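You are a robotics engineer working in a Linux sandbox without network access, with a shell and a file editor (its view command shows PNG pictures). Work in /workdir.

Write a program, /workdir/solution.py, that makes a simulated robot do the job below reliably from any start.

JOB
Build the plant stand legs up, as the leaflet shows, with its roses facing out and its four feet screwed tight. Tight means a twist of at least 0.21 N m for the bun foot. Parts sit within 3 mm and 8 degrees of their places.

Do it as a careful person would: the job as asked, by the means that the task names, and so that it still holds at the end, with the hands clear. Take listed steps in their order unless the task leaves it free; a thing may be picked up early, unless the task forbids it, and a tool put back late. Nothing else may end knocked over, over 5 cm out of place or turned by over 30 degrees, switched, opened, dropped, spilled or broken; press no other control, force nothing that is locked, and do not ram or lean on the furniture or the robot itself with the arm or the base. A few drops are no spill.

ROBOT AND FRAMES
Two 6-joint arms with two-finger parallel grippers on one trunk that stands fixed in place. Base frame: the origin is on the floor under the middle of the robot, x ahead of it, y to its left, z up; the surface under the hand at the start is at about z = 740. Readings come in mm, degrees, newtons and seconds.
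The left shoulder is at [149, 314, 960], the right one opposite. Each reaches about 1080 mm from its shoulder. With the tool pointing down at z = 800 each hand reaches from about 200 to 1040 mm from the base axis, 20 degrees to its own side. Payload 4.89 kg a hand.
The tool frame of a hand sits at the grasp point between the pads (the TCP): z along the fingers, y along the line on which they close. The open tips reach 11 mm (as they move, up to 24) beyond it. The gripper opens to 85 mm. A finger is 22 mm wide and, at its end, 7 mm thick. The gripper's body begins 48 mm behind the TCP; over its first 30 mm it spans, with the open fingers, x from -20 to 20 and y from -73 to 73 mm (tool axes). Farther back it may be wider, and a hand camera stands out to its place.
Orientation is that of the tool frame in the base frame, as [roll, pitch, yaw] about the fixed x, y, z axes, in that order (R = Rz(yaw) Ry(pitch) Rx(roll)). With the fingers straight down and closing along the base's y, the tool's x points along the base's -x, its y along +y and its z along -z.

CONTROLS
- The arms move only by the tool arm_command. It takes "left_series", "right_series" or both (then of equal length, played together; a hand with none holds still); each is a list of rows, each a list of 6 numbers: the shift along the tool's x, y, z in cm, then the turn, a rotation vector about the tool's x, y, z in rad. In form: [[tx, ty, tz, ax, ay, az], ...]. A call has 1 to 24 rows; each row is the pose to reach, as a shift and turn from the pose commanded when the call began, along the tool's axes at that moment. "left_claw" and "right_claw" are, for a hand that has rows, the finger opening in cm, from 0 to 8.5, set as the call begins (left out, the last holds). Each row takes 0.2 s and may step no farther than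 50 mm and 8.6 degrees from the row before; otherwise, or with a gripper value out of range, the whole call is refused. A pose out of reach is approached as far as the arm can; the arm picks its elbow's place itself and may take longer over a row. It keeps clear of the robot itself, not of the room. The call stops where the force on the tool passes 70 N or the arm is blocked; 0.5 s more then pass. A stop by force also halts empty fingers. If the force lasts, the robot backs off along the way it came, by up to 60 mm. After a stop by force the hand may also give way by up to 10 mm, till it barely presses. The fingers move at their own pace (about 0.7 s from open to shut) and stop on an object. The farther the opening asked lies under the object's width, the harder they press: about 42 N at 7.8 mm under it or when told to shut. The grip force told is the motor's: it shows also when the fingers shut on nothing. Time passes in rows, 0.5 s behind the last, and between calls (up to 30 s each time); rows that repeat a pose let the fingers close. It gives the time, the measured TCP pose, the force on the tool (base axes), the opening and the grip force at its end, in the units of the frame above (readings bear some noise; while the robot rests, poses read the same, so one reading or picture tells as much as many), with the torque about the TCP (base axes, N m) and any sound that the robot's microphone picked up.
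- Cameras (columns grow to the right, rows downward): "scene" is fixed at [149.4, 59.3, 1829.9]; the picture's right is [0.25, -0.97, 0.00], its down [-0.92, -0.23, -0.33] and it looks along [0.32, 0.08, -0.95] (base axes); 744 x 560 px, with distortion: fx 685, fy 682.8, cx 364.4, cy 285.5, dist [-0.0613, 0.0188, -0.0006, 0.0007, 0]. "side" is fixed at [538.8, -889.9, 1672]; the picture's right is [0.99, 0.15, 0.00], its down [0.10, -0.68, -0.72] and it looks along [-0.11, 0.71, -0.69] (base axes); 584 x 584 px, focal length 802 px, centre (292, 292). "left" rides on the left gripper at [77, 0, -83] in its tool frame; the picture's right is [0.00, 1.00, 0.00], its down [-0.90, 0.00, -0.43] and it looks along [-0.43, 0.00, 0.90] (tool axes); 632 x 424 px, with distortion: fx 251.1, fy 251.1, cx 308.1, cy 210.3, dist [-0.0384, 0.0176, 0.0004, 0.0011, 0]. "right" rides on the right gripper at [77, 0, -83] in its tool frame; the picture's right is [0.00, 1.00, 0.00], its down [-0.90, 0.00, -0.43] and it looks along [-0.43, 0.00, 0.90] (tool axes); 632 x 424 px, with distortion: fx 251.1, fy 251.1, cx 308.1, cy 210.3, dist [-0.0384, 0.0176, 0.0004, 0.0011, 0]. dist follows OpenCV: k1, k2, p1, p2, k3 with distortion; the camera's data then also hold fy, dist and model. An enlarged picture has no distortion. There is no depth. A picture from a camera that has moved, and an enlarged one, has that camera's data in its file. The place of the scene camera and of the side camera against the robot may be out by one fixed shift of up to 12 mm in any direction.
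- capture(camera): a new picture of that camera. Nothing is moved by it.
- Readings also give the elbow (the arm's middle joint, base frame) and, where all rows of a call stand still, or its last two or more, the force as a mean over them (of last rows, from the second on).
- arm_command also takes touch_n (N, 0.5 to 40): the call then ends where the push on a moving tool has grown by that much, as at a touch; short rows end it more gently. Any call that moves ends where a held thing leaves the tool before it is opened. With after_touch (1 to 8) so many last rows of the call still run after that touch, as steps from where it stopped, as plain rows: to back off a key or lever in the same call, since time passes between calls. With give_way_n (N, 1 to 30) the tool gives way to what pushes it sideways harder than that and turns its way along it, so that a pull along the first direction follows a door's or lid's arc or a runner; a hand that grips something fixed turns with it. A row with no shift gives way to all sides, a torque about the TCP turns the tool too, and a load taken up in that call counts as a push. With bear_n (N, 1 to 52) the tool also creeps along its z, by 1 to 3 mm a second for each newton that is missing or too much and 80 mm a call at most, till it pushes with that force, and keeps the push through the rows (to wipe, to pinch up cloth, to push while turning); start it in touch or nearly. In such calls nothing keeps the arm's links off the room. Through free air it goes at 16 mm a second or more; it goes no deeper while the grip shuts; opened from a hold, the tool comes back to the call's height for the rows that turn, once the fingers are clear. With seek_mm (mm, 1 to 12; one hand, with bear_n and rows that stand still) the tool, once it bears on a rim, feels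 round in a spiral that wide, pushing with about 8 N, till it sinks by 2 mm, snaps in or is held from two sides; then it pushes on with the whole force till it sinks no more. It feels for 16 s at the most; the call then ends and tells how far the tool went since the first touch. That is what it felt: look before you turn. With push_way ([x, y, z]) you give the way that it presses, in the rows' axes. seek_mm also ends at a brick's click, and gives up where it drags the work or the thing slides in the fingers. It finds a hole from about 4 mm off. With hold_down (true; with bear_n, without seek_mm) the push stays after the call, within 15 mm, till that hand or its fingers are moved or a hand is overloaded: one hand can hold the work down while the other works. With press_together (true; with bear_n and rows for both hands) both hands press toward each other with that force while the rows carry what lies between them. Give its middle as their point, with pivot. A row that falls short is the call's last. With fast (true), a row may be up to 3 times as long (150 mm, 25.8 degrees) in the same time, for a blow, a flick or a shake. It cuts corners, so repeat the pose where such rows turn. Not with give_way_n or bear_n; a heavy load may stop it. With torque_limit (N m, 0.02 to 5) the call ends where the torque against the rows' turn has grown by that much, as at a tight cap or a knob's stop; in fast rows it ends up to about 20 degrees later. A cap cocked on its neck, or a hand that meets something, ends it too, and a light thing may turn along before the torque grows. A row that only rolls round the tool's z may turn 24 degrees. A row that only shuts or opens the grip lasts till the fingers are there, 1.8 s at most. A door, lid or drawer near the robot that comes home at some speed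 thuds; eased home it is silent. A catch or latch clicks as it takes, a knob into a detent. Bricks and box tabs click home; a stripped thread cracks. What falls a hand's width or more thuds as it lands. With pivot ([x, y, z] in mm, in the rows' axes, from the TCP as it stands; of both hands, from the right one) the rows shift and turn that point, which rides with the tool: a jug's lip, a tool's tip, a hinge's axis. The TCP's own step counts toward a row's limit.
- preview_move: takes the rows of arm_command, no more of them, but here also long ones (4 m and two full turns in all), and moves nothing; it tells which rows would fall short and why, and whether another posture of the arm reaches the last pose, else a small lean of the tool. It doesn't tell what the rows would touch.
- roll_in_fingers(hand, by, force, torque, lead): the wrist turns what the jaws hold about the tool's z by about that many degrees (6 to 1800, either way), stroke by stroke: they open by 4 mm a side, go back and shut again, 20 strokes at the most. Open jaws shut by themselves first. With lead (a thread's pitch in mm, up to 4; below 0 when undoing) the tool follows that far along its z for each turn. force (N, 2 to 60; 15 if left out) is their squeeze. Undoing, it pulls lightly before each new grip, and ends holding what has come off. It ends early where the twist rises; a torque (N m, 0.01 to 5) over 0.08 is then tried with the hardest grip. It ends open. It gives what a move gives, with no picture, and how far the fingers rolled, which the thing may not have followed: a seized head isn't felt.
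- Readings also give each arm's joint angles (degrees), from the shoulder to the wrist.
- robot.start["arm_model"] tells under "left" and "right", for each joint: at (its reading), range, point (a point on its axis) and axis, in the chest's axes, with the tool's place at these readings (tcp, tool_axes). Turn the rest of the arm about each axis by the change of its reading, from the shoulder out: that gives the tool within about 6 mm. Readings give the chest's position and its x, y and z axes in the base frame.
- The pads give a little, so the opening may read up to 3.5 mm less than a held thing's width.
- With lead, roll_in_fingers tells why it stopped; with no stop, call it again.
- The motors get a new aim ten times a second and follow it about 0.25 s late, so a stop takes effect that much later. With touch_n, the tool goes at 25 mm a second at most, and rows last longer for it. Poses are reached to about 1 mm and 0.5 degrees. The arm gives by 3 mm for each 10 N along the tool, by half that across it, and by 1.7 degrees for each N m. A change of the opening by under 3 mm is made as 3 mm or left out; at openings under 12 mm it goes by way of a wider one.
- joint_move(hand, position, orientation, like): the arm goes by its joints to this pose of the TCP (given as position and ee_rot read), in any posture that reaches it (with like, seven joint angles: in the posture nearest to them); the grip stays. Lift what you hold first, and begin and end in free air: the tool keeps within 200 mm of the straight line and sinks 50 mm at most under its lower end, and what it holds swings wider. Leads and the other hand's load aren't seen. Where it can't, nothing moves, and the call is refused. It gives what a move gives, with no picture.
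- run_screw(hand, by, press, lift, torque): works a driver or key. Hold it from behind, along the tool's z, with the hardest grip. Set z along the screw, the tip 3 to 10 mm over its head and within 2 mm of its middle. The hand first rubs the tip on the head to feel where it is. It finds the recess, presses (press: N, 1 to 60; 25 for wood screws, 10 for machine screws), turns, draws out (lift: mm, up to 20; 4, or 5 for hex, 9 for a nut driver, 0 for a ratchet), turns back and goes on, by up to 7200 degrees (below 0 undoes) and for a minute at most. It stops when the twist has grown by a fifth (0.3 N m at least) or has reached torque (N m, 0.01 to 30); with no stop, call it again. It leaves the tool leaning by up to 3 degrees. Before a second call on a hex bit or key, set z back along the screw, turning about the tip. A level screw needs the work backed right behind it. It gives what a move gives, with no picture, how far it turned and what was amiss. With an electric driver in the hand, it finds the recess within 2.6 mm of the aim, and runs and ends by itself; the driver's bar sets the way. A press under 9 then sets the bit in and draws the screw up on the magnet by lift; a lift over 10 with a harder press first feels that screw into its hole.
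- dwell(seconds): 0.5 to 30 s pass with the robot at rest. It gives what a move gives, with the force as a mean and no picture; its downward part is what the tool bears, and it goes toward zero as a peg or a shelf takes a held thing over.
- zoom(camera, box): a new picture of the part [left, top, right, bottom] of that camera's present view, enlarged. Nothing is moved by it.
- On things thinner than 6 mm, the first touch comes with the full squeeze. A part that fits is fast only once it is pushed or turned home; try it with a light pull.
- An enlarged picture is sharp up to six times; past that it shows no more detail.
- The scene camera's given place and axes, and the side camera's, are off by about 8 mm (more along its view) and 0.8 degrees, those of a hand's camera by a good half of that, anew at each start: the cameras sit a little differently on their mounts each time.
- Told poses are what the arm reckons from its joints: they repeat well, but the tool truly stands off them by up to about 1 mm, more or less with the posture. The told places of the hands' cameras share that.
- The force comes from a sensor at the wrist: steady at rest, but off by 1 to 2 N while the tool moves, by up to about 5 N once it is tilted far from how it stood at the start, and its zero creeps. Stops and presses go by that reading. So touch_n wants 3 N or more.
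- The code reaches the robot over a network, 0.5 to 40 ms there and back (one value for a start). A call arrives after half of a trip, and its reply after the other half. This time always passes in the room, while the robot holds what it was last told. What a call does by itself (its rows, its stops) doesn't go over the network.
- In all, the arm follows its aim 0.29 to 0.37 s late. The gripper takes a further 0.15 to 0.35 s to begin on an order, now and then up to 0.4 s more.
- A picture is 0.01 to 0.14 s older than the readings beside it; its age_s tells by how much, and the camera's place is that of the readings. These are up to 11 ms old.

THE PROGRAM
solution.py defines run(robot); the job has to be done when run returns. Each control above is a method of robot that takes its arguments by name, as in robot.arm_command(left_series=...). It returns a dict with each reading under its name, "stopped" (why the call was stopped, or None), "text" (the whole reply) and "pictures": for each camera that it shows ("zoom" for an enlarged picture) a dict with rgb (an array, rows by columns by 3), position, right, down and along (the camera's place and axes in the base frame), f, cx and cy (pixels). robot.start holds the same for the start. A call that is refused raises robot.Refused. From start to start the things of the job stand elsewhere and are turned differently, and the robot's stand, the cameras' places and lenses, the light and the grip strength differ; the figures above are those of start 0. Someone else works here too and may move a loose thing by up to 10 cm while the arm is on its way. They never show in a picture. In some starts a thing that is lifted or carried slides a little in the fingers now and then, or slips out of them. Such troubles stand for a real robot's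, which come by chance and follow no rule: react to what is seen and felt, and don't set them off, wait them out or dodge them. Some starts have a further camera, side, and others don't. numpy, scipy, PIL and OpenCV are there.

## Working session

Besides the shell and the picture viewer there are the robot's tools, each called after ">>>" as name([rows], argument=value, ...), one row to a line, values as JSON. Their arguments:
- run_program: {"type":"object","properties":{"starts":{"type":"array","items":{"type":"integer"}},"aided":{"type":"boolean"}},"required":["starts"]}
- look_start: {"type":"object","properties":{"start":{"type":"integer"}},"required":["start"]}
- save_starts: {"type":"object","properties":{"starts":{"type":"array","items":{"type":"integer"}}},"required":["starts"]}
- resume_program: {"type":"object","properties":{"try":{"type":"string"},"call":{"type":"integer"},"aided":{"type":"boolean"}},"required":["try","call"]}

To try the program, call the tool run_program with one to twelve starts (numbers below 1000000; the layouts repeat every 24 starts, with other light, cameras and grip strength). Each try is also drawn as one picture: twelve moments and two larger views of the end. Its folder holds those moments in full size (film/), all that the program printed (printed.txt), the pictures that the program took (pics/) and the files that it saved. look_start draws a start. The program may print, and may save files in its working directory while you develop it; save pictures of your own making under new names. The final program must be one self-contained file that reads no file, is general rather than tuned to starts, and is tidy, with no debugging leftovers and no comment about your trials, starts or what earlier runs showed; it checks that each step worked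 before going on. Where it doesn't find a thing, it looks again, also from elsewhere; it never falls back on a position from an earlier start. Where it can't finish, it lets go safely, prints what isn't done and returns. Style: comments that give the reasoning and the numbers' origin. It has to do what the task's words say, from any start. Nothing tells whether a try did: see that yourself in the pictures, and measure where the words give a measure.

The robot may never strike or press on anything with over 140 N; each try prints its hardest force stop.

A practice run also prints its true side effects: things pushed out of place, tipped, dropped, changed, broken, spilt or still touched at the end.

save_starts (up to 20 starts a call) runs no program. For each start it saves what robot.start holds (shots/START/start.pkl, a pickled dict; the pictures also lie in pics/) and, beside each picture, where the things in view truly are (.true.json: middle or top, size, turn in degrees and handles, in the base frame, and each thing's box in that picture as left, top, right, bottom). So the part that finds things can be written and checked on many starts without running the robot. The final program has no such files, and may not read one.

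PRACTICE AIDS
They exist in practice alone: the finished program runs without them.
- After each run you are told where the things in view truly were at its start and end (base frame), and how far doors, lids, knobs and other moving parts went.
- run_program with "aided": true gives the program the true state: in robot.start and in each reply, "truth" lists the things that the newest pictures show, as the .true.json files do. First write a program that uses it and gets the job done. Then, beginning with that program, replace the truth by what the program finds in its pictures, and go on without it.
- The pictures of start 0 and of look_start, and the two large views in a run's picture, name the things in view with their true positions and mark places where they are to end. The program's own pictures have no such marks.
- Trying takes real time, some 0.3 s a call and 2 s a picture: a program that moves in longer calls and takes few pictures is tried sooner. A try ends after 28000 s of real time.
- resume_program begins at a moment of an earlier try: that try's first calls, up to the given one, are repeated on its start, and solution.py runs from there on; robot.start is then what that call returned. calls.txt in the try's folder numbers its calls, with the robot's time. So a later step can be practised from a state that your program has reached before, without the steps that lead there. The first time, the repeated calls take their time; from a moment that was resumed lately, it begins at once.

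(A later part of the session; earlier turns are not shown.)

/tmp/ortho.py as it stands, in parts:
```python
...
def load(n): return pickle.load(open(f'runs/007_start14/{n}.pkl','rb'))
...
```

```bash
cd /workdir && cat src/30_vision.py src/40_arm.py
```

```text
# ---------------------------------------------------------------- pictures and edge fitting

class View:
    """A picture with its camera. `mounts` holds each camera's measured offset from its told place."""

    def __init__(self, camera, picture, mounts, screens=()):
        self.camera, self.mounts, self.screens = camera, mounts, list(screens)
        self.rgb = cv2.GaussianBlur(picture["rgb"].astype(np.float32), (0, 0), 0.8)
        self.focal = np.array([picture["f"], picture.get("fy", picture["f"])])
        # Picture coordinates count from the first pixel's corner, array indices from its middle.
        self.centre = np.array([picture["cx"], picture["cy"]]) - 0.5
        self.lens = picture.get("dist")
        self.told = shift(*picture["position"])
        axes = np.c_[picture["right"], picture["down"], picture["along"]]
        self.told[:3, :3] = Rotation.from_matrix(axes).as_matrix()
        self.slack = np.eye(4)

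    @property
    def pose(self):
        return self.told @ self.mounts[self.camera] @ self.slack

    @property
    def eye(self):
        return self.pose[:3, 3]

    def project(self, points):
        q = apply(inverse(self.pose), points)
        xy = q[..., :2] / np.maximum(q[..., 2:], 1.0)
        if self.lens is not None:
            k1, k2, p1, p2, k3 = self.lens
            x, y = np.clip(xy[..., 0], -3, 3), np.clip(xy[..., 1], -3, 3)
            r = x * x + y * y
            gain = 1 + r * (k1 + r * (k2 + r * k3))
            xy = np.stack([x * gain + 2 * p1 * x * y + p2 * (r + 2 * x * x),
                           y * gain + p1 * (r + 2 * y * y) + 2 * p2 * x * y], -1)
        return xy * self.focal + self.centre

    def shows(self, points, border=3):
        uv = self.project(points)
        return np.all((uv >= border) & (uv < np.array(self.rgb.shape[1::-1]) - 1 - border), -1)

    def colours(self, points):
        """Colours at a two-dimensional array of points."""
        uv = self.project(points).astype(np.float32)
        return cv2.remap(self.rgb, uv[..., 0], uv[..., 1], cv2.INTER_LINEAR, borderMode=cv2.BORDER_REPLICATE)

    def pixel(self, points):
        """Size of a pixel at these points."""
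        return apply(inverse(self.pose), points)[..., 2] / self.focal[0]


def in_sight(eye, points, solids):
    """Which points no solid (shape, pose, margin) hides from the eye."""
    rays, depth = unit(eye - points), norm(eye - points)
    free = np.ones(len(points), bool)
    for shape, T, margin in solids:
        offset = apply(T, shape.middle) - points
        along = np.sum(offset * rays, 1)
        reach = shape.radius + max(margin, 0)
        near = free & (norm(offset - along[:, None] * rays) < reach) & (along > -reach)
        if not near.any():
            continue
        # March from where each ray enters the shape's bounding box, in strides that cannot skip a rod.
        U = inverse(T)
        p, d = apply(U, points[near]), rays[near] @ U[:3, :3].T
        grown = shape.bounds + max(margin, 0) * np.array([[-1], [1]])
        t = (grown[:, None] - p) / np.where(np.abs(d) < 1e-9, 1e-9, d)
        first, last = np.maximum(t.min(0).max(1), 0), np.minimum(t.max(0).min(1), depth[near] - 15)
        cut = last > first
        if cut.any():
            first, last = first[cut, None], last[cut, None]
            steps = first + (last - first) * np.linspace(0, 1, int((last - first).max() / 3) + 4)
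            blocked = shape.distance(p[cut, None] + steps[..., None] * d[cut, None]).min(1) < margin
            free[np.flatnonzero(near)[cut][blocked]] = False
    return free


class Edges:
    """The lines of a shape that a view should show, and the picture's contrast across each of them."""

    def __init__(self, view, shape, T, reach, others=()):
        points, tangents = shape.lines(apply(inverse(T), view.eye))
        points, tangents = apply(T, points), tangents @ T[:3, :3].T
        keep = view.shows(points) & in_sight(view.eye, points, [(shape, T, -0.35)])
        self.expected = keep.sum()
        keep[keep] = in_sight(view.eye, points[keep], view.screens + list(others))
        across = np.cross(tangents, unit(view.eye - points))
        keep &= norm(across) > 0.25
        self.points, self.across, tangents = points[keep], unit(across[keep]), tangents[keep]
        self.pixel = view.pixel(self.points)
        if len(self.points) < 8:
            self.points, self.across, self.pixel = self.points[:0], self.across[:0], self.pixel[:0]
            self.offsets, self.contrast = np.linspace(-1, 1, 5), np.zeros((0, 5))
            return
        pixel = np.median(self.pixel)
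        reach = max(reach, 3 * pixel)
        stride = max(pixel / 2, reach / 40)
        self.offsets = np.arange(-int(reach / stride) - 2, int(reach / stride) + 3) * stride
        # Contrast is taken over about two pixels, and averaged along the line against the grain.
        gap = max(1, int(round(pixel / stride)))
        samples = self.points[:, None] + self.offsets[:, None] * self.across[:, None]
        slide = tangents[:, None] * min(1.5 * pixel, 0.7)
        colour = sum(view.colours(samples + k * slide) for k in (-1, 0, 1)) / 3
        self.contrast = np.zeros(samples.shape[:2])
        self.contrast[:, gap:-gap] = norm(colour[:, 2 * gap:] - colour[:, :-2 * gap]) / np.sqrt(3)

    def nearest(self, spread):
        """Offset of the likeliest edge at each point, and how clear it is (0 where there is none)."""
        c = self.contrast
        peak = np.zeros(c.shape, bool)
        # Under 5 grey levels a step is no more than the cameras' grain.
        peak[:, 1:-1] = (c[:, 1:-1] >= c[:, :-2]) & (c[:, 1:-1] > c[:, 2:]) & (c[:, 1:-1] > 5) & (c[:, :-2] * c[:, 2:] > 0)
        spread = np.maximum(spread, 1.2 * self.pixel)[:, None]
        merit = peak * np.sqrt(c) * np.exp(-0.5 * (self.offsets / spread) ** 2)
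        rows, k = np.arange(len(c)), np.clip(merit.argmax(1), 1, c.shape[1] - 2)
        low, mid, high = c[rows, k - 1], c[rows, k], c[rows, k + 1]
        fine = np.clip((low - high) / np.minimum(2 * (low - 2 * mid + high), -1e-6), -0.5, 0.5)
        offset = self.offsets[k] + fine * (self.offsets[1] - self.offsets[0])
        return offset, (merit[rows, k] > 0.02) * np.minimum(mid / 20, 1)

    def slopes(self, frame):
        """How far each edge moves across itself for a twist of the shape in that frame."""
        U = inverse(frame)
        across = self.across @ U[:3, :3].T
        return np.c_[across, np.cross(apply(U, self.points), across)]

    def equations(self, spread):
        """Offsets and their weights; edges far beyond the spread are taken for something else's."""
        offset, clear = self.nearest(spread)
        noise = np.hypot(0.12, 0.3 * self.pixel)
        return offset, clear / noise ** 2 / (1 + (offset / np.maximum(0.6 * spread, noise)) ** 2) ** 2

    def support(self):
        """Share of the lines that the picture shows where they should be."""
        offset, clear = self.nearest(0.4)
        close = np.abs(offset) < np.maximum(0.55, 0.8 * self.pixel)
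        return float(np.mean(close * np.sqrt(clear))) if len(offset) else 0.0


def spreads(mm, degrees):
    return np.maximum(np.r_[mm, np.radians(degrees)], 1e-6)


def fit(views, shape, T, freedom, reach, others=(), frame=None):
    """Move a shape from pose T onto its edges in the views; gives the pose and its support.

    `freedom` says how far it may have shifted and turned, along the axes of `frame` (by default the
    base's axes at the shape's middle); `reach` is how far from T its edges are looked for.
    """
    frame = shift(*apply(T, shape.middle)) if frame is None else frame
    twist = np.zeros(6)

    def moved():
        return frame @ from_twist(twist) @ inverse(frame) @ T

    if reach > 2:
        twist = _best_jump([Edges(v, shape, T, 1.6 * reach, others) for v in views], frame, freedom, reach)
    for spread in (1.5, 1.0, 0.6, 0.4, 0.3):
        normal, pull = np.diag(freedom ** -2), -twist / freedom ** 2
        for view in views:
            edges = Edges(view, shape, moved(), 2.5 * spread, others)
            offset, weight = edges.equations(spread)
            slopes = edges.slopes(shift(*frame[:3, :3] @ twist[:3]) @ frame)
            # Neighbouring points err alike, so a view counts as some 30 separate readings.
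            weight = weight * min(1, 30 / max(len(weight), 1))
            normal += slopes.T @ (slopes * weight[:, None])
            pull += slopes.T @ (offset * weight)
        twist = twist + np.linalg.solve(normal, pull)
    edges = [Edges(v, shape, moved(), 1.2, others) for v in views]
    count = sum(len(e.points) for e in edges)
    return moved(), sum(e.support() * len(e.points) for e in edges) / max(count, 20)


def _best_jump(edge_sets, frame, freedom, reach):
    """Try a grid of twists over the three freest directions; gives the one that meets most edges."""
    edge_sets = [e for e in edge_sets if len(e.points)]
    if not edge_sets:
        return np.zeros(6)
    slopes = [e.slopes(frame) for e in edge_sets]
    lever = np.maximum(np.percentile(np.abs(np.vstack(slopes)), 90, 0), 1e-3)
    span = np.minimum(2.5 * freedom * lever, reach)
    axes = [np.zeros(1)] * 6
    for k in np.argsort(-span)[:3]:
        n = min(int(span[k] / 0.7), 8)
        axes[k] = np.linspace(-1, 1, 2 * n + 1) * (n > 0) * span[k] / lever[k]
    twists = np.stack(np.meshgrid(*axes, indexing="ij"), -1).reshape(-1, 6)
    merit = np.zeros(len(twists))
    for edges, slope in zip(edge_sets, slopes):
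        stride = edges.offsets[1] - edges.offsets[0]
        strength = np.sqrt(np.clip(edges.contrast - 4, 0, 40)).astype(np.float32)
        width = 2 * int(max(0.35, reach / 20) / stride) + 1
        strength = cv2.dilate(strength, np.ones((1, width), np.uint8))
        rows = np.arange(0, len(slope), 1 + len(slope) // 250)
        at = np.rint((twists @ slope[rows].T - edges.offsets[0]) / stride).astype(int)
        merit += strength[rows, np.clip(at, 0, strength.shape[1] - 1)].mean(1) * len(slope)
    return twists[np.argmax(merit * (1 - 0.01 * np.sum((twists / freedom) ** 2, 1)))]


def adjust_mounts(views, things, mounts, doubts, table):
    """Refine the cameras' mounts, the things' places and the table's height together; gives that height.

    `things` are (shape, pose) lists that are changed in place; `doubts` maps each camera to be
    refined to how far off its mount may be.
    """
    cameras = list(doubts)
    first_view = 6 * len(cameras)
    first_thing = first_view + 6 * len(views)
    # The arm stands off its told pose by up to 1 mm, which differs from view to view.
    view_doubts = [spreads([0.3] * 3, [0.03] * 3) if v.camera in HANDS else np.full(6, 1e-6) for v in views]
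    doubt = np.concatenate([doubts[c] for c in cameras] + view_doubts + [[20, 20, 0.2]] * len(things) + [[1.0]])
    total = np.zeros(len(doubt))
    for spread in (2.0, 1.2, 0.7, 0.4, 0.3):
        normal, pull = np.diag(doubt ** -2), -total / doubt ** 2
        for (i, view), (j, (shape, T)) in itertools.product(enumerate(views), enumerate(things)):
            others = [(s, U, 0.5) for k, (s, U) in enumerate(things) if k != j]
            edges = Edges(view, shape, T, 2.5 * spread, others)
            offset, weight = edges.equations(spread)
            slopes = np.zeros((len(offset), len(doubt)))
            own = edges.slopes(shift(*T[:3, 3]))
            slopes[:, first_thing + 3 * j:first_thing + 3 * j + 3], slopes[:, -1] = own[:, [0, 1, 5]], own[:, 2]
            slopes[:, first_view + 6 * i:first_view + 6 * i + 6] = -edges.slopes(view.pose)
            if view.camera in cameras:
                k = 6 * cameras.index(view.camera)
                slopes[:, k:k + 6] = -edges.slopes(view.pose)
            normal += slopes.T @ (slopes * weight[:, None]) / 5
            pull += slopes.T @ (offset * weight) / 5
        step = np.linalg.solve(normal, pull)
        total += step
        for k, camera in enumerate(cameras):
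            mounts[camera] = mounts[camera] @ from_twist(step[6 * k:6 * k + 6])
        for i, view in enumerate(views):
            view.slack = view.slack @ from_twist(step[first_view + 6 * i:first_view + 6 * i + 6])
        for j, thing in enumerate(things):
            x, y, yaw = step[first_thing + 3 * j:first_thing + 3 * j + 3]
            at = thing[1][:3, 3]
            thing[1] = shift(*(at + [x, y, step[-1]])) @ turn("z", np.degrees(yaw)) @ shift(*-at) @ thing[1]
    return table + total[-1]


# ---------------------------------------------------------------- the arms and their room

HANDS = ("left", "right")
CAMERA_SEAT = np.array([77.0, 0.0, -83.0])
CAMERA_TILT = 25.5


def tip_reach(opening):
    """How far the fingertips lie beyond the TCP: each finger swings on a 57 mm link."""
    return np.sqrt(57.0 ** 2 - (opening / 2 - 5) ** 2) - 32.3


def hand_shape(opening):
    """The gripper in its tool frame, as measured with the other hand's camera."""
    h, tip = opening / 2, tip_reach(opening)
    elbow = 64.5 + 0.13 * opening
    finger = [box(-11, 11, h, h + 7.5, tip - 38, tip), box(-9, 9, h, h + 14, tip - 45, tip - 6.5),
              box(-15, 15, h + 2, h + 34, tip - 62, tip - 44), box(-19.5, 19.5, 5, h + 12, -90, tip - 52),
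              box(-15, 15, h + 15, (h + 34 + elbow) / 2, -80, tip - 58), box(-15, 15, 40, elbow, -98, tip - 76)]
    mirrored = [np.sort(b * [1, -1, 1], 0) for b in finger]
    palm, plug = box(-20, 20, -42, 42, -105, -48), box(-57, -33, -18, 18, -126, -84)
    camera = [box(36, 53, -6, 6, -130, -112), box(53, 70, -6, 6, -122, -104), box(64, 102, -13, 13, -120, -84)]
    return Shape(hidden=finger + mirrored + [palm, plug] + camera, turned=[(0, 0, [(-165, 38), (-101, 38)])])


class Arm:
    """A six-joint arm whose right one mirrors the left; lengths come from the robot's own arm model."""

    def __init__(self, hand, start):
        model = start["arm_model"][hand]
        self.mirror = np.array([1.0, 1.0 if hand == "left" else -1.0, 1.0])
        points = np.array(model["point"]) * self.mirror
        self.base = points[0] + np.array(start["chest position"]) * self.mirror
        sideways = np.array(model["axis"][1]) * self.mirror
        sideways *= -np.sign(sideways @ (points[1] - points[0]))
        self.offsets = (points - points[0]) @ sideways
        flat = points - np.outer(self.offsets, sideways)
        self.upper, self.fore = norm(flat[3] - flat[1]), norm(flat[4] - flat[3])
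        self.wrist = abs((points[6] - points[5]) @ (np.array(model["axis"][5]) * self.mirror))
        self.tool = abs((np.array(model["tcp"]) - model["point"][5]) @ np.array(model["axis"][6]))
        # Stay off the joints' ends, the stretched elbow and the wrist's two singular angles.
        self.limits = np.delete(np.array(model["range"]), 2, 0) + [6, -6]
        self.limits[2, 0], self.limits[4] = 16, (25, 155)

    def solve(self, T):
        """Joint angles (elbow up) for a tool pose, or None."""
        x, z, tcp = T[:3, 0] * self.mirror, T[:3, 2] * self.mirror, T[:3, 3] * self.mirror
        centre = tcp - self.tool * z - self.base
        radius = np.hypot(*centre[:2])
        if radius < 1.4 * abs(self.offsets[5]):
            return None
        swing = np.arctan2(centre[1], centre[0]) - np.arcsin(self.offsets[5] / radius)
        ahead, side = np.array([np.cos(swing), np.sin(swing), 0]), np.array([-np.sin(swing), np.cos(swing), 0])
        pitch = np.arctan2(-z @ ahead, -z[2])
        link = np.cos(pitch) * ahead - [0, 0, np.sin(pitch)]
        end = centre - self.wrist * link
        r, h = end @ ahead, end[2]
        cos = (r * r + h * h - self.upper ** 2 - self.fore ** 2) / (2 * self.upper * self.fore)
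        if abs(cos) > 1:
            return None
        bend = np.arccos(cos)
        lift = np.arctan2(r, h) - np.arctan2(self.fore * np.sin(bend), self.upper + self.fore * cos)
        roll = np.arctan2(np.cross(link, x) @ z, -link @ x)
        q = np.degrees([-swing, lift, bend, lift + bend - pitch, np.arccos(np.clip(-z @ side, -1, 1)), roll])
        return q if np.all((q >= self.limits[:, 0]) & (q <= self.limits[:, 1])) else None

    def place(self, Q):
        """Tool poses for rows of joint angles, and balls (x, y, z, radius) that cover the links."""
        swing, lift, bend, dip, fold, roll = np.radians(np.atleast_2d(Q)).T[:, :, None]
        up = np.array([0, 0, 1.0])
        ahead = np.cos(swing) * [1, 0, 0] - np.sin(swing) * [0, 1, 0]
        side = np.cross(up, ahead)
        elbow = self.base + self.upper * (np.sin(lift) * ahead + np.cos(lift) * up)
        end = elbow + self.fore * (np.sin(lift + bend) * ahead + np.cos(lift + bend) * up)
        pitch = lift + bend - dip
        link = np.cos(pitch) * ahead - np.sin(pitch) * up
        z = -np.sin(fold) * (np.sin(pitch) * ahead + np.cos(pitch) * up) - np.cos(fold) * side
        x = -np.cos(roll) * link + np.sin(roll) * np.cross(z, link)
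        knee = end + self.offsets[5] * side
        centre = knee + self.wrist * link
        tcp = centre + self.tool * z
        outer, inner = self.offsets[1] * side, self.offsets[3] * side
        base = self.base + 0 * side
        # Tubes and joint housings with their radii, from the shoulder out; the last two are the hand.
        links = [(base - 130 * up, base + 15 * up, 66, 3), (base, base + 1.15 * outer, 66, 3),
                 (base + outer, elbow + outer, 56, 12), (elbow + 1.15 * outer, elbow + inner, 64, 4),
                 (elbow + inner, end + inner, 46, 12), (end + inner + 25 * side, knee, 46, 7),
                 (knee - 25 * link, centre, 46, 6), (centre - 25 * z, centre + 80 * z, 44, 6),
                 (tcp - 130 * z, tcp - 20 * z, 62, 3), (tcp - 100 * z + 83 * x, tcp - 115 * z + 55 * x, 25, 2)]
        balls = []
        for a, b, radius, n in links:
            middles = (a[:, None] + np.linspace(0, 1, n)[:, None] * (b - a)[:, None]) * self.mirror
            balls.append(np.concatenate([middles, np.full(middles.shape[:2] + (1,), radius)], 2))
        T = np.tile(np.eye(4), (len(x), 1, 1))
        T[:, :3, 0], T[:, :3, 2], T[:, :3, 3] = x * self.mirror, z * self.mirror, tcp * self.mirror
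        T[:, :3, 1] = np.cross(T[:, :3, 2], T[:, :3, 0])
        return T, np.concatenate(balls, 1)


# Slices of the balls that Arm.place gives.
INNER_LINKS, MOVING_LINKS, HAND_BALLS = slice(0, 32), slice(6, 53), slice(53, 58)
HAND_SKINS = {}


def hand_skin(opening):
    opening = 2 * int(np.ceil(opening / 2))
    if opening not in HAND_SKINS:
        HAND_SKINS[opening] = hand_shape(opening).skin(7)
    return HAND_SKINS[opening]


def ball_gap(a, b):
    """Least gap between two sets of balls, for each row of the first."""
    return (norm(a[:, :, None, :3] - b[..., None, :, :3]) - a[:, :, None, 3] - b[..., None, :, 3]).min((1, 2))


class Room:
    """What one arm has to keep clear of: solids (shape, pose, margin) and the other arm's balls."""

    def __init__(self, arm, solids, other_arm):
        self.arm, self.other_arm = arm, other_arm
        self.solids = [(shape, inverse(T), margin) for shape, T, margin in solids]

    def gaps(self, Q, skin, enough=25.0):
        """The gap left beyond the margins at each row of joint angles, up to `enough`."""
        T, balls = self.arm.place(Q)
        links = balls[:, MOVING_LINKS]
        gap = np.minimum(ball_gap(balls[:, 6:], self.other_arm) - 30, ball_gap(balls[:, HAND_BALLS], balls[:, INNER_LINKS]))
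        gap = np.minimum(gap, enough)
        middle = skin.mean(0)
        spread = norm(skin - middle).max()
        middles = T[:, :3, :3] @ middle + T[:, :3, 3]
        for shape, U, margin in self.solids:
            # The arm model is good to 6 mm, so the links keep that much more.
            for points, radii, rows in self._near(shape, U, margin + enough, T, skin, middles, spread, links):
                np.minimum.at(gap, rows, shape.distance(points) - radii - margin)
        return gap

    @staticmethod
    def _near(shape, U, reach, T, skin, middles, spread, links):
        """The points of hand and links that come near a solid, in its frame, with radii and rows."""
        def outside(points):
            return np.maximum(shape.bounds[0] - points, points - shape.bounds[1]).max(-1)

        points = apply(U, links[..., :3])
        near = outside(points) < links[..., 3] + reach + 6
        if near.any():
            yield points[near], links[..., 3][near] + 6, np.nonzero(near)[0]
        rows = np.flatnonzero(outside(apply(U, middles)) < spread + reach)
        if len(rows):
            local = U @ T[rows]
            points = skin @ local[:, :3, :3].transpose(0, 2, 1) + local[:, None, :3, 3]
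            near = outside(points) < reach
            yield points[near], 0.0, rows[np.nonzero(near)[0]]

    def gap_along(self, poses, skin, enough=8.0):
        """Least gap at these tool poses; far below zero where the arm cannot take one of them."""
        Q = [self.arm.solve(T) for T in poses]
        if any(q is None for q in Q):
            return -1000.0
        return self.gaps(np.array(Q), skin, enough).min()

    def is_free(self, a, b, skin, margin):
        """Whether the straight way between two sets of joint angles keeps the margin."""
        n = int(np.abs(b - a) @ [12, 12, 9, 5, 4, 2] / 12) + 2
        Q = np.linspace(a, b, n)
        return all(self.gaps(Q[k::4], skin, margin + 1).min(initial=margin) >= margin for k in (2, 0, 1, 3) if k < n)

    def route(self, start, goal, skin):
        """Joint angles to pass through from start to goal, or None."""
        ends = np.array([start, goal])
        margin = min(12.0, self.gaps(ends, skin).min() - 0.5)
        if self.is_free(start, goal, skin, margin):
            return [start, goal]
        # Next simplest is up, across and down; near full stretch the arm has to draw in as it rises.
        tools = self.arm.place(ends)[0]
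        inward = unit((self.arm.base * self.arm.mirror - tools[:, :3, 3]) * [1, 1, 0])
        for rise, draw in itertools.product((0, 40, 80, 130, 190), (0, 70, 160)):
            top = tools[:, 2, 3].max() + rise
            raised = [self.arm.solve(shift(*draw * d + [0, 0, top - T[2, 3]]) @ T) for T, d in zip(tools, inward)]
            if all(q is not None for q in raised):
                way = [start, *raised, goal]
                if all(self.is_free(a, b, skin, margin) for a, b in zip(way, way[1:])):
                    return self._shorten(way, skin, margin)
        way = self._grow_trees(start, goal, skin, margin)
        return way and self._shorten(way, skin, margin)

    def _shorten(self, way, skin, margin):
        short, at = [way[0]], 0
        while at < len(way) - 1:
            at = next(k for k in range(len(way) - 1, at, -1) if k == at + 1 or self.is_free(way[at], way[k], skin, margin))
            short.append(way[at])
        return short

    def _grow_trees(self, start, goal, skin, margin):
        """Random trees from both ends, over postures in which the fingers still point downward."""
        random = np.random.default_rng(0)
        trees = [[[start]], [[goal]]]
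        low, high = np.minimum(start, goal), np.maximum(start, goal)
        slack = np.array([30, 35, 40, 50, 30, 60])
        low, high = np.maximum(low - slack, self.arm.limits[:, 0]), np.minimum(high + slack, self.arm.limits[:, 1])
        for k in range(1200):
            aim = random.uniform(low, high)
            if abs(aim[1] + aim[2] - aim[3]) > 60:
                continue
            reached = []
            for tree, stride in ((trees[k % 2], 25), (trees[1 - k % 2], 400)):
                branch = min(tree, key=lambda b: norm(b[-1] - aim))
                aim = branch[-1] + (aim - branch[-1]) * min(1, stride / norm(aim - branch[-1]))
                if not self.is_free(branch[-1], aim, skin, margin):
                    break
                tree.append(branch + [aim])
                reached.append(tree[-1])
            if len(reached) == 2:
                first, second = reached[::-1] if k % 2 else reached
                return first + second[-2::-1]
        return None
```

```bash
cd /workdir && cat dev/lib.py dev/basic.py dev/mont.py; cat /tmp/bench.py
```

```text
import glob,os,sys,pickle,time,json
def source(upto='99'):
    return ''.join(open(f).read() for f in sorted(glob.glob('/workdir/src/*.py')) if os.path.basename(f)[:2]<=upto)
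exec(compile(source(),'all','exec'))
open('/tmp/all.py','w').write(source())
from PIL import Image, ImageDraw
def overlay(view,items,scale=1,others=()):
    im=Image.fromarray(np.clip(view.rgb,0,255).astype(np.uint8)); im=im.resize((int(im.width*scale),int(im.height*scale)),Image.BICUBIC); d=ImageDraw.Draw(im)
    for shape,T in items:
        e=Edges(view,shape,T,1.2,others); off,cl=e.nearest(0.4)
        ok=(np.abs(off)<np.maximum(.55,.8*e.pixel))&(cl>0)
        for (u,v),o in zip((view.project(e.points)+.5)*scale,ok): d.ellipse([u-1,v-1,u+.5,v+.5],fill=(0,200,0) if o else (255,0,0))
    return im
def mont(ims,cols,path='/workdir/pics/m.png',labels=None):
    w=max(i.width for i in ims); h=max(i.height for i in ims)
    M=Image.new('RGB',(w*cols,h*((len(ims)+cols-1)//cols)))
    for k,i in enumerate(ims):
        if labels: ImageDraw.Draw(i).text((3,3),str(labels[k]),fill=(255,0,0))
        M.paste(i,((k%cols)*w,(k//cols)*h))
    M.save(path)
def plane(view,T,ra,rb,s,grid=10,ax=(0,1)):
    A,B=np.meshgrid(np.arange(ra[0],ra[1],1/s)+.5/s,np.arange(rb[0],rb[1],1/s)+.5/s); X=np.zeros(A.shape+(3,)); X[...,ax[0]]=A; X[...,ax[1]]=B
    im=Image.fromarray(np.clip(view.colours(apply(T,X)),0,255).astype(np.uint8)); d=ImageDraw.Draw(im,'RGBA')
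    for x in np.arange(np.ceil(ra[0]/grid)*grid,ra[1],grid):
        d.line([((x-ra[0])*s,0),((x-ra[0])*s,im.height)],fill=(255,0,0,70)); d.text(((x-ra[0])*s+1,1),'%g'%x,fill=(255,0,0))
    for y in np.arange(np.ceil(rb[0]/grid)*grid,rb[1],grid):
        d.line([(0,(y-rb[0])*s),(im.width,(y-rb[0])*s)],fill=(255,0,0,70)); d.text((1,(y-rb[0])*s+1),'%g'%y,fill=(255,0,0))
    return im
np.set_printoptions(suppress=True,precision=2,linewidth=160)
from scipy.spatial import cKDTree
def dimfit(groups,make,P,free,poses,mounts,cams=(),spreadseq=(1.0,.7,.5,.4,.3,.3,.3),zfree=.3,others=(),tilt=1e-6):
    """groups: list of (views sharing one slack, [pose index...]); make(**P)->Shape"""
    P=dict(P); nv=len(groups); cams=list(cams)
    iD=0; iC=len(free); iV=iC+6*len(cams); iT=iV+6*nv; N=iT+6*len(poses)
    doubt=np.r_[[2.]*len(free),np.tile(spreads([5]*3,[1]*3),len(cams)),np.tile(spreads([.2]*3,[.03]*3),nv),np.tile(spreads([20,20,zfree],[tilt,tilt,20]),len(poses))]
    total=np.zeros(N)
    for sp in spreadseq:
        S=make(**P); Sd=[make(**{**P,k:P[k]+.01}) for k in free]
        H=np.diag(doubt**-2); g=-total/doubt**2; res=[]
        for gi,(vs,idx) in enumerate(groups):
            for v in vs:
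                for j in idx:
                    T=poses[j]; e=Edges(v,S,T,2.5*sp,others)
                    if not len(e.points): continue
                    o,w=e.equations(sp); J=np.zeros((len(o),N)); eye=apply(inverse(T),v.eye)
                    for k,s in enumerate(Sd):
                        q=apply(T,s.lines(eye)[0]); d,i=cKDTree(q).query(e.points); J[:,k]=np.where(d<.05,np.sum((q[i]-e.points)*e.across,1)/.01,0)
                    J[:,iV+6*gi:iV+6*gi+6]=-e.slopes(v.pose)
                    if v.camera in cams: k=iC+6*cams.index(v.camera); J[:,k:k+6]=-e.slopes(v.pose)
                    J[:,iT+6*j:iT+6*j+6]=e.slopes(shift(*T[:3,3]))
                    H+=J.T@(J*w[:,None]); g+=J.T@(o*w); res+=list(o[w>1])
        st=np.linalg.solve(H,g); total+=st
        for k,n in enumerate(free): P[n]+=st[k]
        for k,c in enumerate(cams): mounts[c]=mounts[c]@from_twist(st[iC+6*k:iC+6*k+6])
        for gi,(vs,idx) in enumerate(groups):
            for v in vs: v.slack=v.slack@from_twist(st[iV+6*gi:iV+6*gi+6])
        for j in range(len(poses)):
            F=shift(*poses[j][:3,3]); poses[j]=F@from_twist(st[iT+6*j:iT+6*j+6])@inverse(F)@poses[j]
    sd=np.sqrt(np.diag(np.linalg.inv(H)))
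    print({k:'%.2f+-%.2f'%(P[k],sd[i]) for i,k in enumerate(free)},'rms %.3f'%np.std(res),len(res))
    return P
import time, pickle
import numpy as np
from PIL import Image
from scipy.spatial.transform import Rotation as Rot
def pose(r,h):
    T=np.eye(4); T[:3,:3]=Rot.from_euler('xyz',r[h+'_ee_rot'],degrees=True).as_matrix(); T[:3,3]=r[h+'_position']; return T
def down(p,az=180,tilt=0):
    # az: direction of tool x (camera side); tilt>0 leans the hand toward the camera side
    T=np.eye(4); T[:3,:3]=(Rot.from_euler('z',az,degrees=True)*Rot.from_euler('y',tilt,degrees=True)*Rot.from_euler('x',180,degrees=True)).as_matrix(); T[:3,3]=p; return T
class B:
    def __init__(s,robot): s.robot=robot; s.r=dict(robot.start); s.n=0; s.shots=[]
    def call(s,name,show=False,**k):
        t=time.time(); r=getattr(s.robot,name)(**k); s.r.update(r)
        print(name,{a:b for a,b in k.items() if 'series' not in a},'real %.2f'%(time.time()-t),'t',s.r.get('time'),'stopped',r['stopped'],list(r.get('pictures',{})))
        if show: print(r['text'])
        return r
    def move(s,h,T,step=40,show=False,claw=None,**k):
        while True:
            T0=pose(s.r,h); D=np.linalg.inv(T0)@T; rv=Rot.from_matrix(D[:3,:3]).as_rotvec()
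            n=max(1,int(np.ceil(max(np.linalg.norm(D[:3,3])/step,np.degrees(np.linalg.norm(rv))/8))))
            rows=[list(D[:3,3]/10*i/n)+list(rv*i/n) for i in range(1,min(n,24)+1)]
            kk={h+'_series':[[float(x) for x in r] for r in rows]}
            if claw is not None: kk[h+'_claw']=claw/10
            r=s.call('arm_command',show=show,**kk,**k)
            if n<=24 or r['stopped']: break
        E=np.linalg.inv(T)@pose(s.r,h); print('   err',E[:3,3].round(2),np.degrees(Rot.from_matrix(E[:3,:3]).as_rotvec()).round(2),s.r[h+'_joint angles'],'F',s.r[h+'_ft_force'])
        return r
    def pic(s,cam,name,box=None):
        r=s.call('capture',camera=cam) if box is None else s.call('zoom',camera=cam,box=[float(b) for b in box])
        p=list(r['pictures'].values())[0]
        Image.fromarray(p['rgb']).save(name+'.png')
        pickle.dump((p,{k:v for k,v in s.r.items() if k not in('pictures',)}),open(name+'.pkl','wb'))
        return p
    def zoomat(s,cam,name,X,k=4):
        p=s.robot.start['pictures'][cam]
        if cam in('left','right'):
            T=pose(s.r,cam); c=T[:3,:3]@[77,0,-83]+T[:3,3]; ax=T[:3,:3]@np.array([[0,1,0],[-.9025,0,-.4309],[-.4309,0,.9025]]).T
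        else: c=p['position']; ax=np.c_[p['right'],p['down'],p['along']]
        q=(np.array(X)-c)@ax; u=p['cx']+p['f']*q[0]/q[2]; v=p['cy']+p['f']*q[1]/q[2]
        H,W=p['rgb'].shape[:2]; w=W/k/2; h=H/k/2
        u=np.clip(u,w,W-w); v=np.clip(v,h,H-h)
        return s.pic(cam,name,[u-w,v-h,u+w,v+h])
import sys,glob
from PIL import Image, ImageDraw
import os
out=sys.argv[1]; cols=int(sys.argv[2]); sc=float(sys.argv[3]); fs=sys.argv[4:]
ims=[Image.open(f).convert('RGB') for f in fs]
w=int(max(i.width for i in ims)*sc); h=int(max(i.height for i in ims)*sc)
M=Image.new('RGB',(w*cols,h*((len(ims)+cols-1)//cols)))
for k,(i,f) in enumerate(zip(ims,fs)):
    i=i.resize((int(i.width*sc),int(i.height*sc)),Image.LANCZOS); ImageDraw.Draw(i).text((3,3),os.path.basename(f),fill=(255,0,0))
    M.paste(i,((k%cols)*w,(k//cols)*h))
M.save(out)
import pickle, numpy as np, cv2, json, glob, time
from PIL import Image
def proj(p,X):
    q=(X-p['position'])@np.c_[p['right'],p['down'],p['along']]
    x=q[...,0]/q[...,2]; y=q[...,1]/q[...,2]
    if 'dist' in p:
        k1,k2,p1,p2,k3=p['dist']; r=np.minimum(x*x+y*y,1.5); g=1+k1*r+k2*r*r
        x,y=x*g+2*p1*x*y+p2*(r+2*x*x),y*g+p1*(r+2*y*y)+2*p2*x*y
    return np.stack([p['cx']+p['f']*x-.5,p['cy']+p.get('fy',p['f'])*y-.5],-1)
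def rect(p,img,o,ang,us,vs,z=740.):
    c,s=np.cos(ang),np.sin(ang)
    U,V=np.meshgrid(us,vs,indexing='ij')
    X=np.stack([o[0]+U*c-V*s,o[1]+U*s+V*c,U*0+z],-1)
    uv=proj(p,X).astype(np.float32)
    return cv2.remap(img,uv[...,0],uv[...,1],cv2.INTER_LINEAR,borderValue=np.nan if img.dtype==np.float32 else 0)
def find(p):
    L=np.log(cv2.GaussianBlur(p['rgb'].astype(np.float32).mean(-1),(0,0),1)+10)
    def tryit(angs,st):
        best=(-1e9,)
        for a in angs:
            us=np.arange(-100,1500,st); vs=np.arange(-900,1300,st)
            I=rect(p,L,(0,0),np.radians(a),us,vs)
            gu=np.nan_to_num(np.clip(np.gradient(I,axis=0)/.06,-1,1)); gv=np.nan_to_num(np.clip(np.gradient(I,axis=1)/.06,-1,1))
            n=int(round(600/st)); m=int(900/st)
            cl=np.cumsum(gv,0); cf=np.cumsum(gu,1)
            left=(cl[n:]-cl[:-n])[:,m:]; line=cf[:,m:]-cf[:,:-m]
            S=left+line[n:]*.5-line[:-n]
            i,j=np.unravel_index(S.argmax(),S.shape)
            if S[i,j]*st>best[0]: best=(S[i,j]*st,a,us[i],vs[j+m])
        return best
    b=tryit(np.arange(-70,71,2.),8.)
    return tryit(b[1]+np.arange(-1.5,1.6,.25),3.)
out=[];res={}
for s in range(24):
    p=pickle.load(open(f'shots/{s}/start.pkl','rb'))['pictures']['scene']
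    t=time.time(); sc,a,u,v=find(p); c,sn=np.cos(np.radians(a)),np.sin(np.radians(a)); o=(u*c-v*sn,u*sn+v*c)
    print(s,round(sc),a,np.round(o),round(time.time()-t,1)); res[s]=(o,a)
    out.append(rect(p,p['rgb'],o,np.radians(a),np.arange(660,-40,-3.),np.arange(40,-1060,-3.)))
pickle.dump(res,open('/tmp/bench.pkl','wb'))
M=np.vstack([np.hstack(out[i*6:i*6+6]) for i in range(4)])
Image.fromarray(M).save('pics/m.png')
```

View /workdir/start0/pics/000_scene.png

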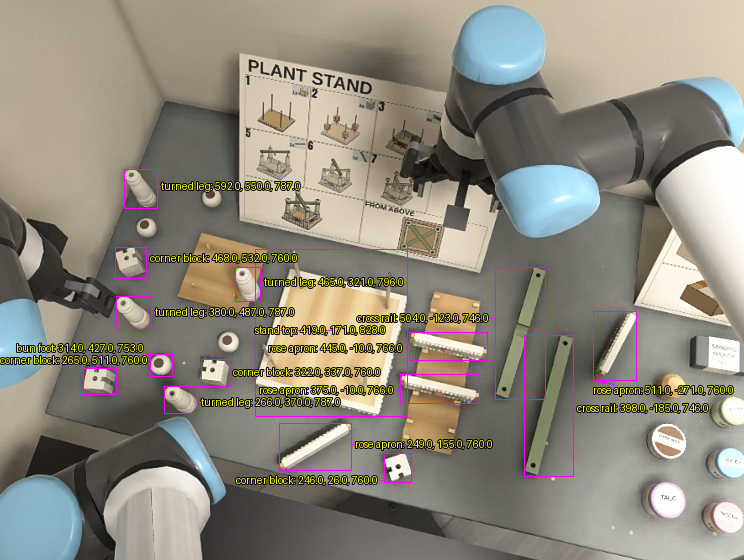

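```bash
cd /workdir && ls runs/*/ | head -120; cat shots/0/pics/*scene*.true.json | head -c 3000; python3 - <<'E'
import pickle
s=pickle.load(open('shots/0/start.pkl','rb'))
print(s.keys()); print(s['text'][:3000])
E
```

```text
runs/002_start1/:
pics

runs/004_start1/:
calls.txt
film
film.png
pics
printed.txt
solution.py

runs/005_start7/:
blocks.png
calls.txt
film
film.png
leaf_a.png
leaf_all.png
leaf_b.png
leaf_c.png
leaf_d.png
legs.png
pics
printed.txt
rack.png
solution.py
top.png

runs/006_start14/:
a0.pkl
a0.png
a1.pkl
a1.png
apron_a.pkl
apron_a.png
apron_b.pkl
apron_b.png
block_a.pkl
block_a.png
block_b.pkl
block_b.png
calls.txt
film
film.png
grip_side.pkl
grip_side.png
grip_side2.pkl
grip_side2.png
grip_top.pkl
grip_top.png
leg_a.pkl
leg_a.png
pics
printed.txt
rail_a.pkl
rail_a.png
rod_a.pkl
rod_a.png
solution.py

runs/007_start14/:
ap0.pkl
ap0.png
ap1.pkl
ap1.png
b0.pkl
b0.png
b1.pkl
b1.png
b2.pkl
b2.png
calls.txt
film
film.png
foot0.pkl
foot0.png
g_full.pkl
g_full.png
g_x16.pkl
g_x16.png
g_x45.pkl
g_x45.png
g_x85.pkl
g_x85.png
g_y.pkl
g_y.png
leg0.pkl
leg0.png
pics
printed.txt
rail0.pkl
rail0.png
rail1.pkl
rail1.png
rail2.pkl
rail2.png
s0.pkl
s0.png
s0_tip0.pkl
s0_tip0.png
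s0_tip1.pkl
s0_tip1.png
s0_tip2.pkl
s0_tip2.png
s0_tip3.pkl
s0_tip3.png
s1.pkl
s1.png
s1_tip0.pkl
s1_tip0.png
s1_tip1.pkl
s1_tip1.png
s1_tip2.pkl
s1_tip2.png
s1_tip3.pkl
s1_tip3.png
s2.pkl
s2.png
s2_tip0.pkl
s2_tip0.png
{"time_s": 0.0, "things": [{"name": "stand top", "centre": [419.0, 171.0, 828.0], "size": [200.0, 200.0, 175.0], "yaw": 179.0, "tilt": 0, "foot_top_z": [740.0, 915.0], "box": [255, 249, 407, 416]}, {"name": "corner block", "centre": [246.0, 26.0, 760.0], "size": [32.0, 32.0, 40.0], "yaw": 122.0, "tilt": 0, "foot_top_z": [740.0, 780.0], "box": [384, 453, 411, 482]}, {"name": "rose apron", "centre": [249.0, 155.0, 760.0], "size": [120.0, 16.0, 39.0], "yaw": 134.0, "tilt": 0, "foot_top_z": [740.0, 779.0], "box": [279, 423, 351, 470]}, {"name": "turned leg", "centre": [266.0, 370.0, 787.0], "size": [30.0, 30.0, 95.0], "yaw": -106.0, "tilt": 0, "foot_top_z": [740.0, 835.0], "box": [164, 386, 197, 413]}, {"name": "corner block", "centre": [322.0, 337.0, 760.0], "size": [32.0, 32.0, 40.0], "yaw": 6.0, "tilt": 0, "foot_top_z": [740.0, 780.0], "box": [201, 359, 229, 386]}, {"name": "rose apron", "centre": [375.0, -10.0, 766.0], "size": [120.0, 16.0, 39.0], "yaw": -90.0, "tilt": 0, "foot_top_z": [746.0, 785.0], "box": [400, 374, 479, 403]}, {"name": "turned leg", "centre": [465.0, 321.0, 796.0], "size": [30.0, 30.0, 95.0], "yaw": 174.0, "tilt": 0, "foot_top_z": [749.0, 844.0], "box": [235, 267, 260, 301]}, {"name": "corner block", "centre": [468.0, 532.0, 760.0], "size": [32.0, 32.0, 40.0], "yaw": -56.0, "tilt": 0, "foot_top_z": [740.0, 780.0], "box": [115, 247, 146, 278]}, {"name": "rose apron", "centre": [445.0, -10.0, 766.0], "size": [120.0, 16.0, 39.0], "yaw": -90.0, "tilt": 0, "foot_top_z": [746.0, 785.0], "box": [409, 332, 487, 360]}, {"name": "turned leg", "centre":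 [380.0, 487.0, 787.0], "size": [30.0, 30.0, 95.0], "yaw": -72.0, "tilt": 0, "foot_top_z": [740.0, 835.0], "box": [116, 296, 151, 329]}, {"name": "corner block", "centre": [265.0, 511.0, 760.0], "size": [32.0, 32.0, 40.0], "yaw": -80.0, "tilt": 0, "foot_top_z": [740.0, 780.0], "box": [83, 368, 116, 394]}, {"name": "rose apron", "centre": [511.0, -271.0, 760.0], "size": [120.0, 16.0, 39.0], "yaw": 161.0, "tilt": 0, "foot_top_z": [740.0, 779.0], "box": [593, 311, 636, 380]}, {"name": "turned leg", "centre": [592.0, 550.0, 787.0], "size": [30.0, 30.0, 95.0], "yaw": -171.0, "tilt": 0, "foot_top_z": [740.0, 835.0], "box": [124, 169, 157, 208]}, {"name": "cross rail", "centre": [504.0, -123.0, 746.0], "size": [228.0, 20.0, 12.0], "yaw": 173.0, "tilt": 0, "foot_top_z": [740.0, 752.0], "box": [495, 267, 545, 399]}, {"name": "cross rail", "centre": [398.0, -185.0, 746.0], "size": [228.0, 20.0, 12.0], "yaw": -6.0, "tilt": 180, "foot_top_z": [740.0, 752.0], "box": [524, 335, 573, 476]}, {"name": "bun foot", "centre": [314.0, 427.0, 753.0], "size": [32.0, 32.0, 27.0], "yaw": -82.0, "tilt": 0, "foot_top_z": [740.0, 767.0], "box": [150, 354, 172, 376]}]}dict_keys(['stopped', 'text', 'time', 'left_position', 'left_ee_rot', 'left_ft_force', 'left_torque', 'left_opening', 'left_finger_force', 'left_joint angles', 'left_elbow', 'right_position', 'right_ee_rot', 'right_ft_force', 'right_torque', 'right_opening', 'right_finger_force', 'right_joint angles', 'right_elbow', 'chest position', 'chest axes', 'pictures', 'arm_model'])
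time: 0.0
left_position: [317.9, 461.8, 1042.9]
left_ee_rot: [180.0, 0.0, 180.0]
left_ft_force: [0.0, 0.0, 0.0]
left_torque: [0.0, 0.0, 0.0]
left_opening: 85.2
left_finger_force: 0.1
left_joint angles: [-40.1, -39.0, 0.0, 129.8, 90.8, 90.0, -40.0]
left_elbow: [-140.0, 242.0, 1290.1]
right_position: [559.3, 32.4, 1057.5]
right_ee_rot: [180.0, 0.0, -180.0]
right_ft_force: [0.0, 0.0, 0.0]
right_torque: [0.0, 0.0, 0.0]
right_opening: 85.2
right_finger_force: 0.1
right_joint angles: [30.7, 23.8, 0.0, 73.5, 97.3, 90.0, 30.7]
right_elbow: [203.9, -326.0, 1349.0]
chest position: [0.1, -0.1, 960.0]
chest axes: [[1.0, -0.0002, 0.0], [0.0002, 1.0, 0.0], [0.0, 0.0, 1.0]]
```

```bash
cd /workdir && python3 - <<'E'
import pickle
from PIL import Image, ImageDraw
for part in range(2):
    M=Image.new('RGB',(496*4,373*3))
    for k in range(12):
        s=part*12+k
        p=pickle.load(open(f'shots/{s}/start.pkl','rb'))['pictures']['scene']
        im=Image.fromarray(p['rgb']).resize((496,373),Image.LANCZOS); ImageDraw.Draw(im).text((3,3),str(s),fill=(255,0,0))
        M.paste(im,((k%4)*496,(k//4)*373))
    M.save(f'pics/all{part}.png')
for s in range(24):
    st=pickle.load(open(f'shots/{s}/start.pkl','rb')); p=st['pictures']['scene']
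    print(s,list(st['pictures']),p['position'],p['along'],p['f'],p['rgb'].shape,st['left_position'],st['right_position'], st['pictures']['left']['rgb'].shape, st['pictures']['left']['f'])
E
```

```text
0 ['scene', 'right', 'left', 'side'] [ 149.4   59.3 1829.9] [ 0.3154  0.0798 -0.9456] 685.0 (560, 744, 3) [317.9, 461.8, 1042.9] [559.3, 32.4, 1057.5] (424, 632, 3) 251.1
1 ['scene', 'right', 'left', 'side'] [ 133.7   29.  1923.3] [ 0.4049 -0.3398 -0.8489] 715.9 (560, 744, 3) [318.7, 400.3, 1085.8] [555.7, -576.3, 997.7] (424, 632, 3) 251.1
2 ['scene', 'right', 'left', 'side'] [ 309.3 -250.  2035.5] [ 0.267  -0.1328 -0.9545] 715.9 (560, 744, 3) [317.4, 401.1, 1039.1] [373.7, -527.9, 997.4] (424, 632, 3) 251.1
3 ['scene', 'right', 'left', 'side'] [ 348.3 -358.8 1821.9] [ 0.3264 -0.0997 -0.94  ] 643.2 (560, 744, 3) [554.5, -79.6, 981.4] [356.2, -489.1, 1023.8] (424, 632, 3) 251.1
4 ['scene', 'right', 'left', 'side'] [ 428.   408.8 1841.1] [ 0.191  -0.09   -0.9775] 579.4 (560, 744, 3) [447.2, 452.7, 1015.2] [554.3, 80.0, 1003.3] (424, 632, 3) 251.1
5 ['scene', 'right', 'left', 'side'] [ 907.5  107.1 1782.3] [-0.2019  0.1736 -0.9639] 510.8 (560, 744, 3) [480.8, 494.9, 1001.2] [556.1, 71.8, 1047.7] (424, 632, 3) 251.1
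6 ['scene', 'right', 'left', 'side'] [ 351.1  399.3 1799. ] [ 0.2388 -0.0497 -0.9698] 585.3 (560, 744, 3) [469.2, 632.3, 998.1] [472.4, 41.9, 999.9] (424, 632, 3) 251.1
7 ['scene', 'right', 'left', 'side'] [ 558.2 -271.2 1851.2] [ 0.1415 -0.0959 -0.9853] 677.1 (560, 744, 3) [560.0, -27.7, 1042.7] [443.5, -531.4, 1015.7] (424, 632, 3) 251.1
8 ['scene', 'right', 'left', 'side'] [ 826.9  312.7 1820.1] [-0.0615 -0.076  -0.9952] 576.4 (560, 744, 3) [429.8, 359.2, 1045.1] [560.1, 6.9, 994.7] (424, 632, 3) 251.1
9 ['scene', 'right', 'left', 'side'] [ 515.2 -258.9 1850.2] [ 0.1116 -0.1181 -0.9867] 688.8 (560, 744, 3) [559.6, -33.5, 1043.2] [423.2, -579.6, 1034.2] (424, 632, 3) 251.1
10 ['scene', 'right', 'left', 'side'] [ 698.3 -175.4 1817.9] [ 0.0266 -0.1264 -0.9916] 556.8 (560, 744, 3) [559.7, 32.0, 1048.2] [522.1, -501.6, 990.3] (424, 632, 3) 251.1
11 ['scene', 'right', 'left', 'side'] [ 299.3  245.7 2184.6] [ 0.2406 -0.0246 -0.9703] 715.9 (560, 744, 3) [463.2, 478.7, 1035.6] [559.8, 12.3, 1071.9] (424, 632, 3) 251.1
12 ['scene', 'right', 'left', 'side'] [ 457.4  474.7 1819.5] [ 0.1576 -0.1336 -0.9784] 552.5 (560, 744, 3) [366.1, 502.4, 1039.9] [560.2, 7.8, 1066.1] (424, 632, 3) 251.1
13 ['scene', 'right', 'left', 'side'] [ 536.4 -249.9 1818.3] [ 0.1073 -0.1152 -0.9875] 671.2 (560, 744, 3) [560.4, 3.3, 1008.8] [410.2, -508.3, 1058.2] (424, 632, 3) 251.1
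14 ['scene', 'right', 'left', 'side'] [ 444.8  284.1 1809.3] [ 0.2533  0.0825 -0.9639] 579.7 (560, 744, 3) [426.3, 514.4, 1050.9] [467.0, 83.2, 1013.0] (424, 632, 3) 251.1
15 ['scene', 'right', 'left', 'side'] [ 436.7  264.6 1800.3] [ 0.1907 -0.0631 -0.9796] 604.2 (560, 744, 3) [389.1, 404.5, 1035.7] [558.5, -46.4, 1065.4] (424, 632, 3) 251.1
16 ['scene', 'right', 'left', 'side'] [ 363.1  239.5 1775.1] [ 0.2824  0.0245 -0.959 ] 660.2 (560, 744, 3) [406.6, 503.1, 1048.7] [468.1, 76.0, 1058.0] (424, 632, 3) 251.1
17 ['scene', 'right', 'left', 'side'] [ 304.4 -103.4 2166.1] [ 0.2984  0.2074 -0.9316] 715.9 (560, 744, 3) [423.8, 432.3, 990.9] [558.4, -44.2, 1016.2] (424, 632, 3) 251.1
18 ['scene', 'right', 'left', 'side'] [ 408.9  292.5 1786.5] [ 0.1756 -0.0617 -0.9825] 586.6 (560, 744, 3) [393.2, 400.0, 994.2] [557.7, -56.2, 1084.7] (424, 632, 3) 251.1
19 ['scene', 'right', 'left', 'side'] [ 282.   424.2 2132.6] [ 0.2732 -0.1583 -0.9488] 715.9 (560, 744, 3) [456.3, 379.6, 1028.7] [560.1, -19.8, 1070.6] (424, 632, 3) 251.1
20 ['scene', 'right', 'left', 'side'] [ 363.2  181.9 1855.9] [ 0.2484  0.0649 -0.9665] 673.5 (560, 744, 3) [546.8, 568.5, 1007.0] [467.6, 78.3, 1048.8] (424, 632, 3) 251.1
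21 ['scene', 'right', 'left', 'side'] [  49.7   45.4 1766.1] [ 0.3582  0.1692 -0.9182] 715.9 (560, 744, 3) [304.2, 470.7, 1003.2] [560.0, 28.3, 982.5] (424, 632, 3) 251.1
22 ['scene', 'right', 'left', 'side'] [ 409.1  531.9 1801.2] [ 0.2362 -0.2291 -0.9443] 536.0 (560, 744, 3) [429.7, 537.0, 996.1] [560.3, -8.4, 1004.1] (424, 632, 3) 251.1
23 ['scene', 'right', 'left', 'side'] [ 460.1  376.1 1830.6] [ 0.1265  0.0237 -0.9917] 598.0 (560, 744, 3) [398.8, 509.5, 1084.3] [558.2, 43.1, 1059.4] (424, 632, 3) 251.1
```

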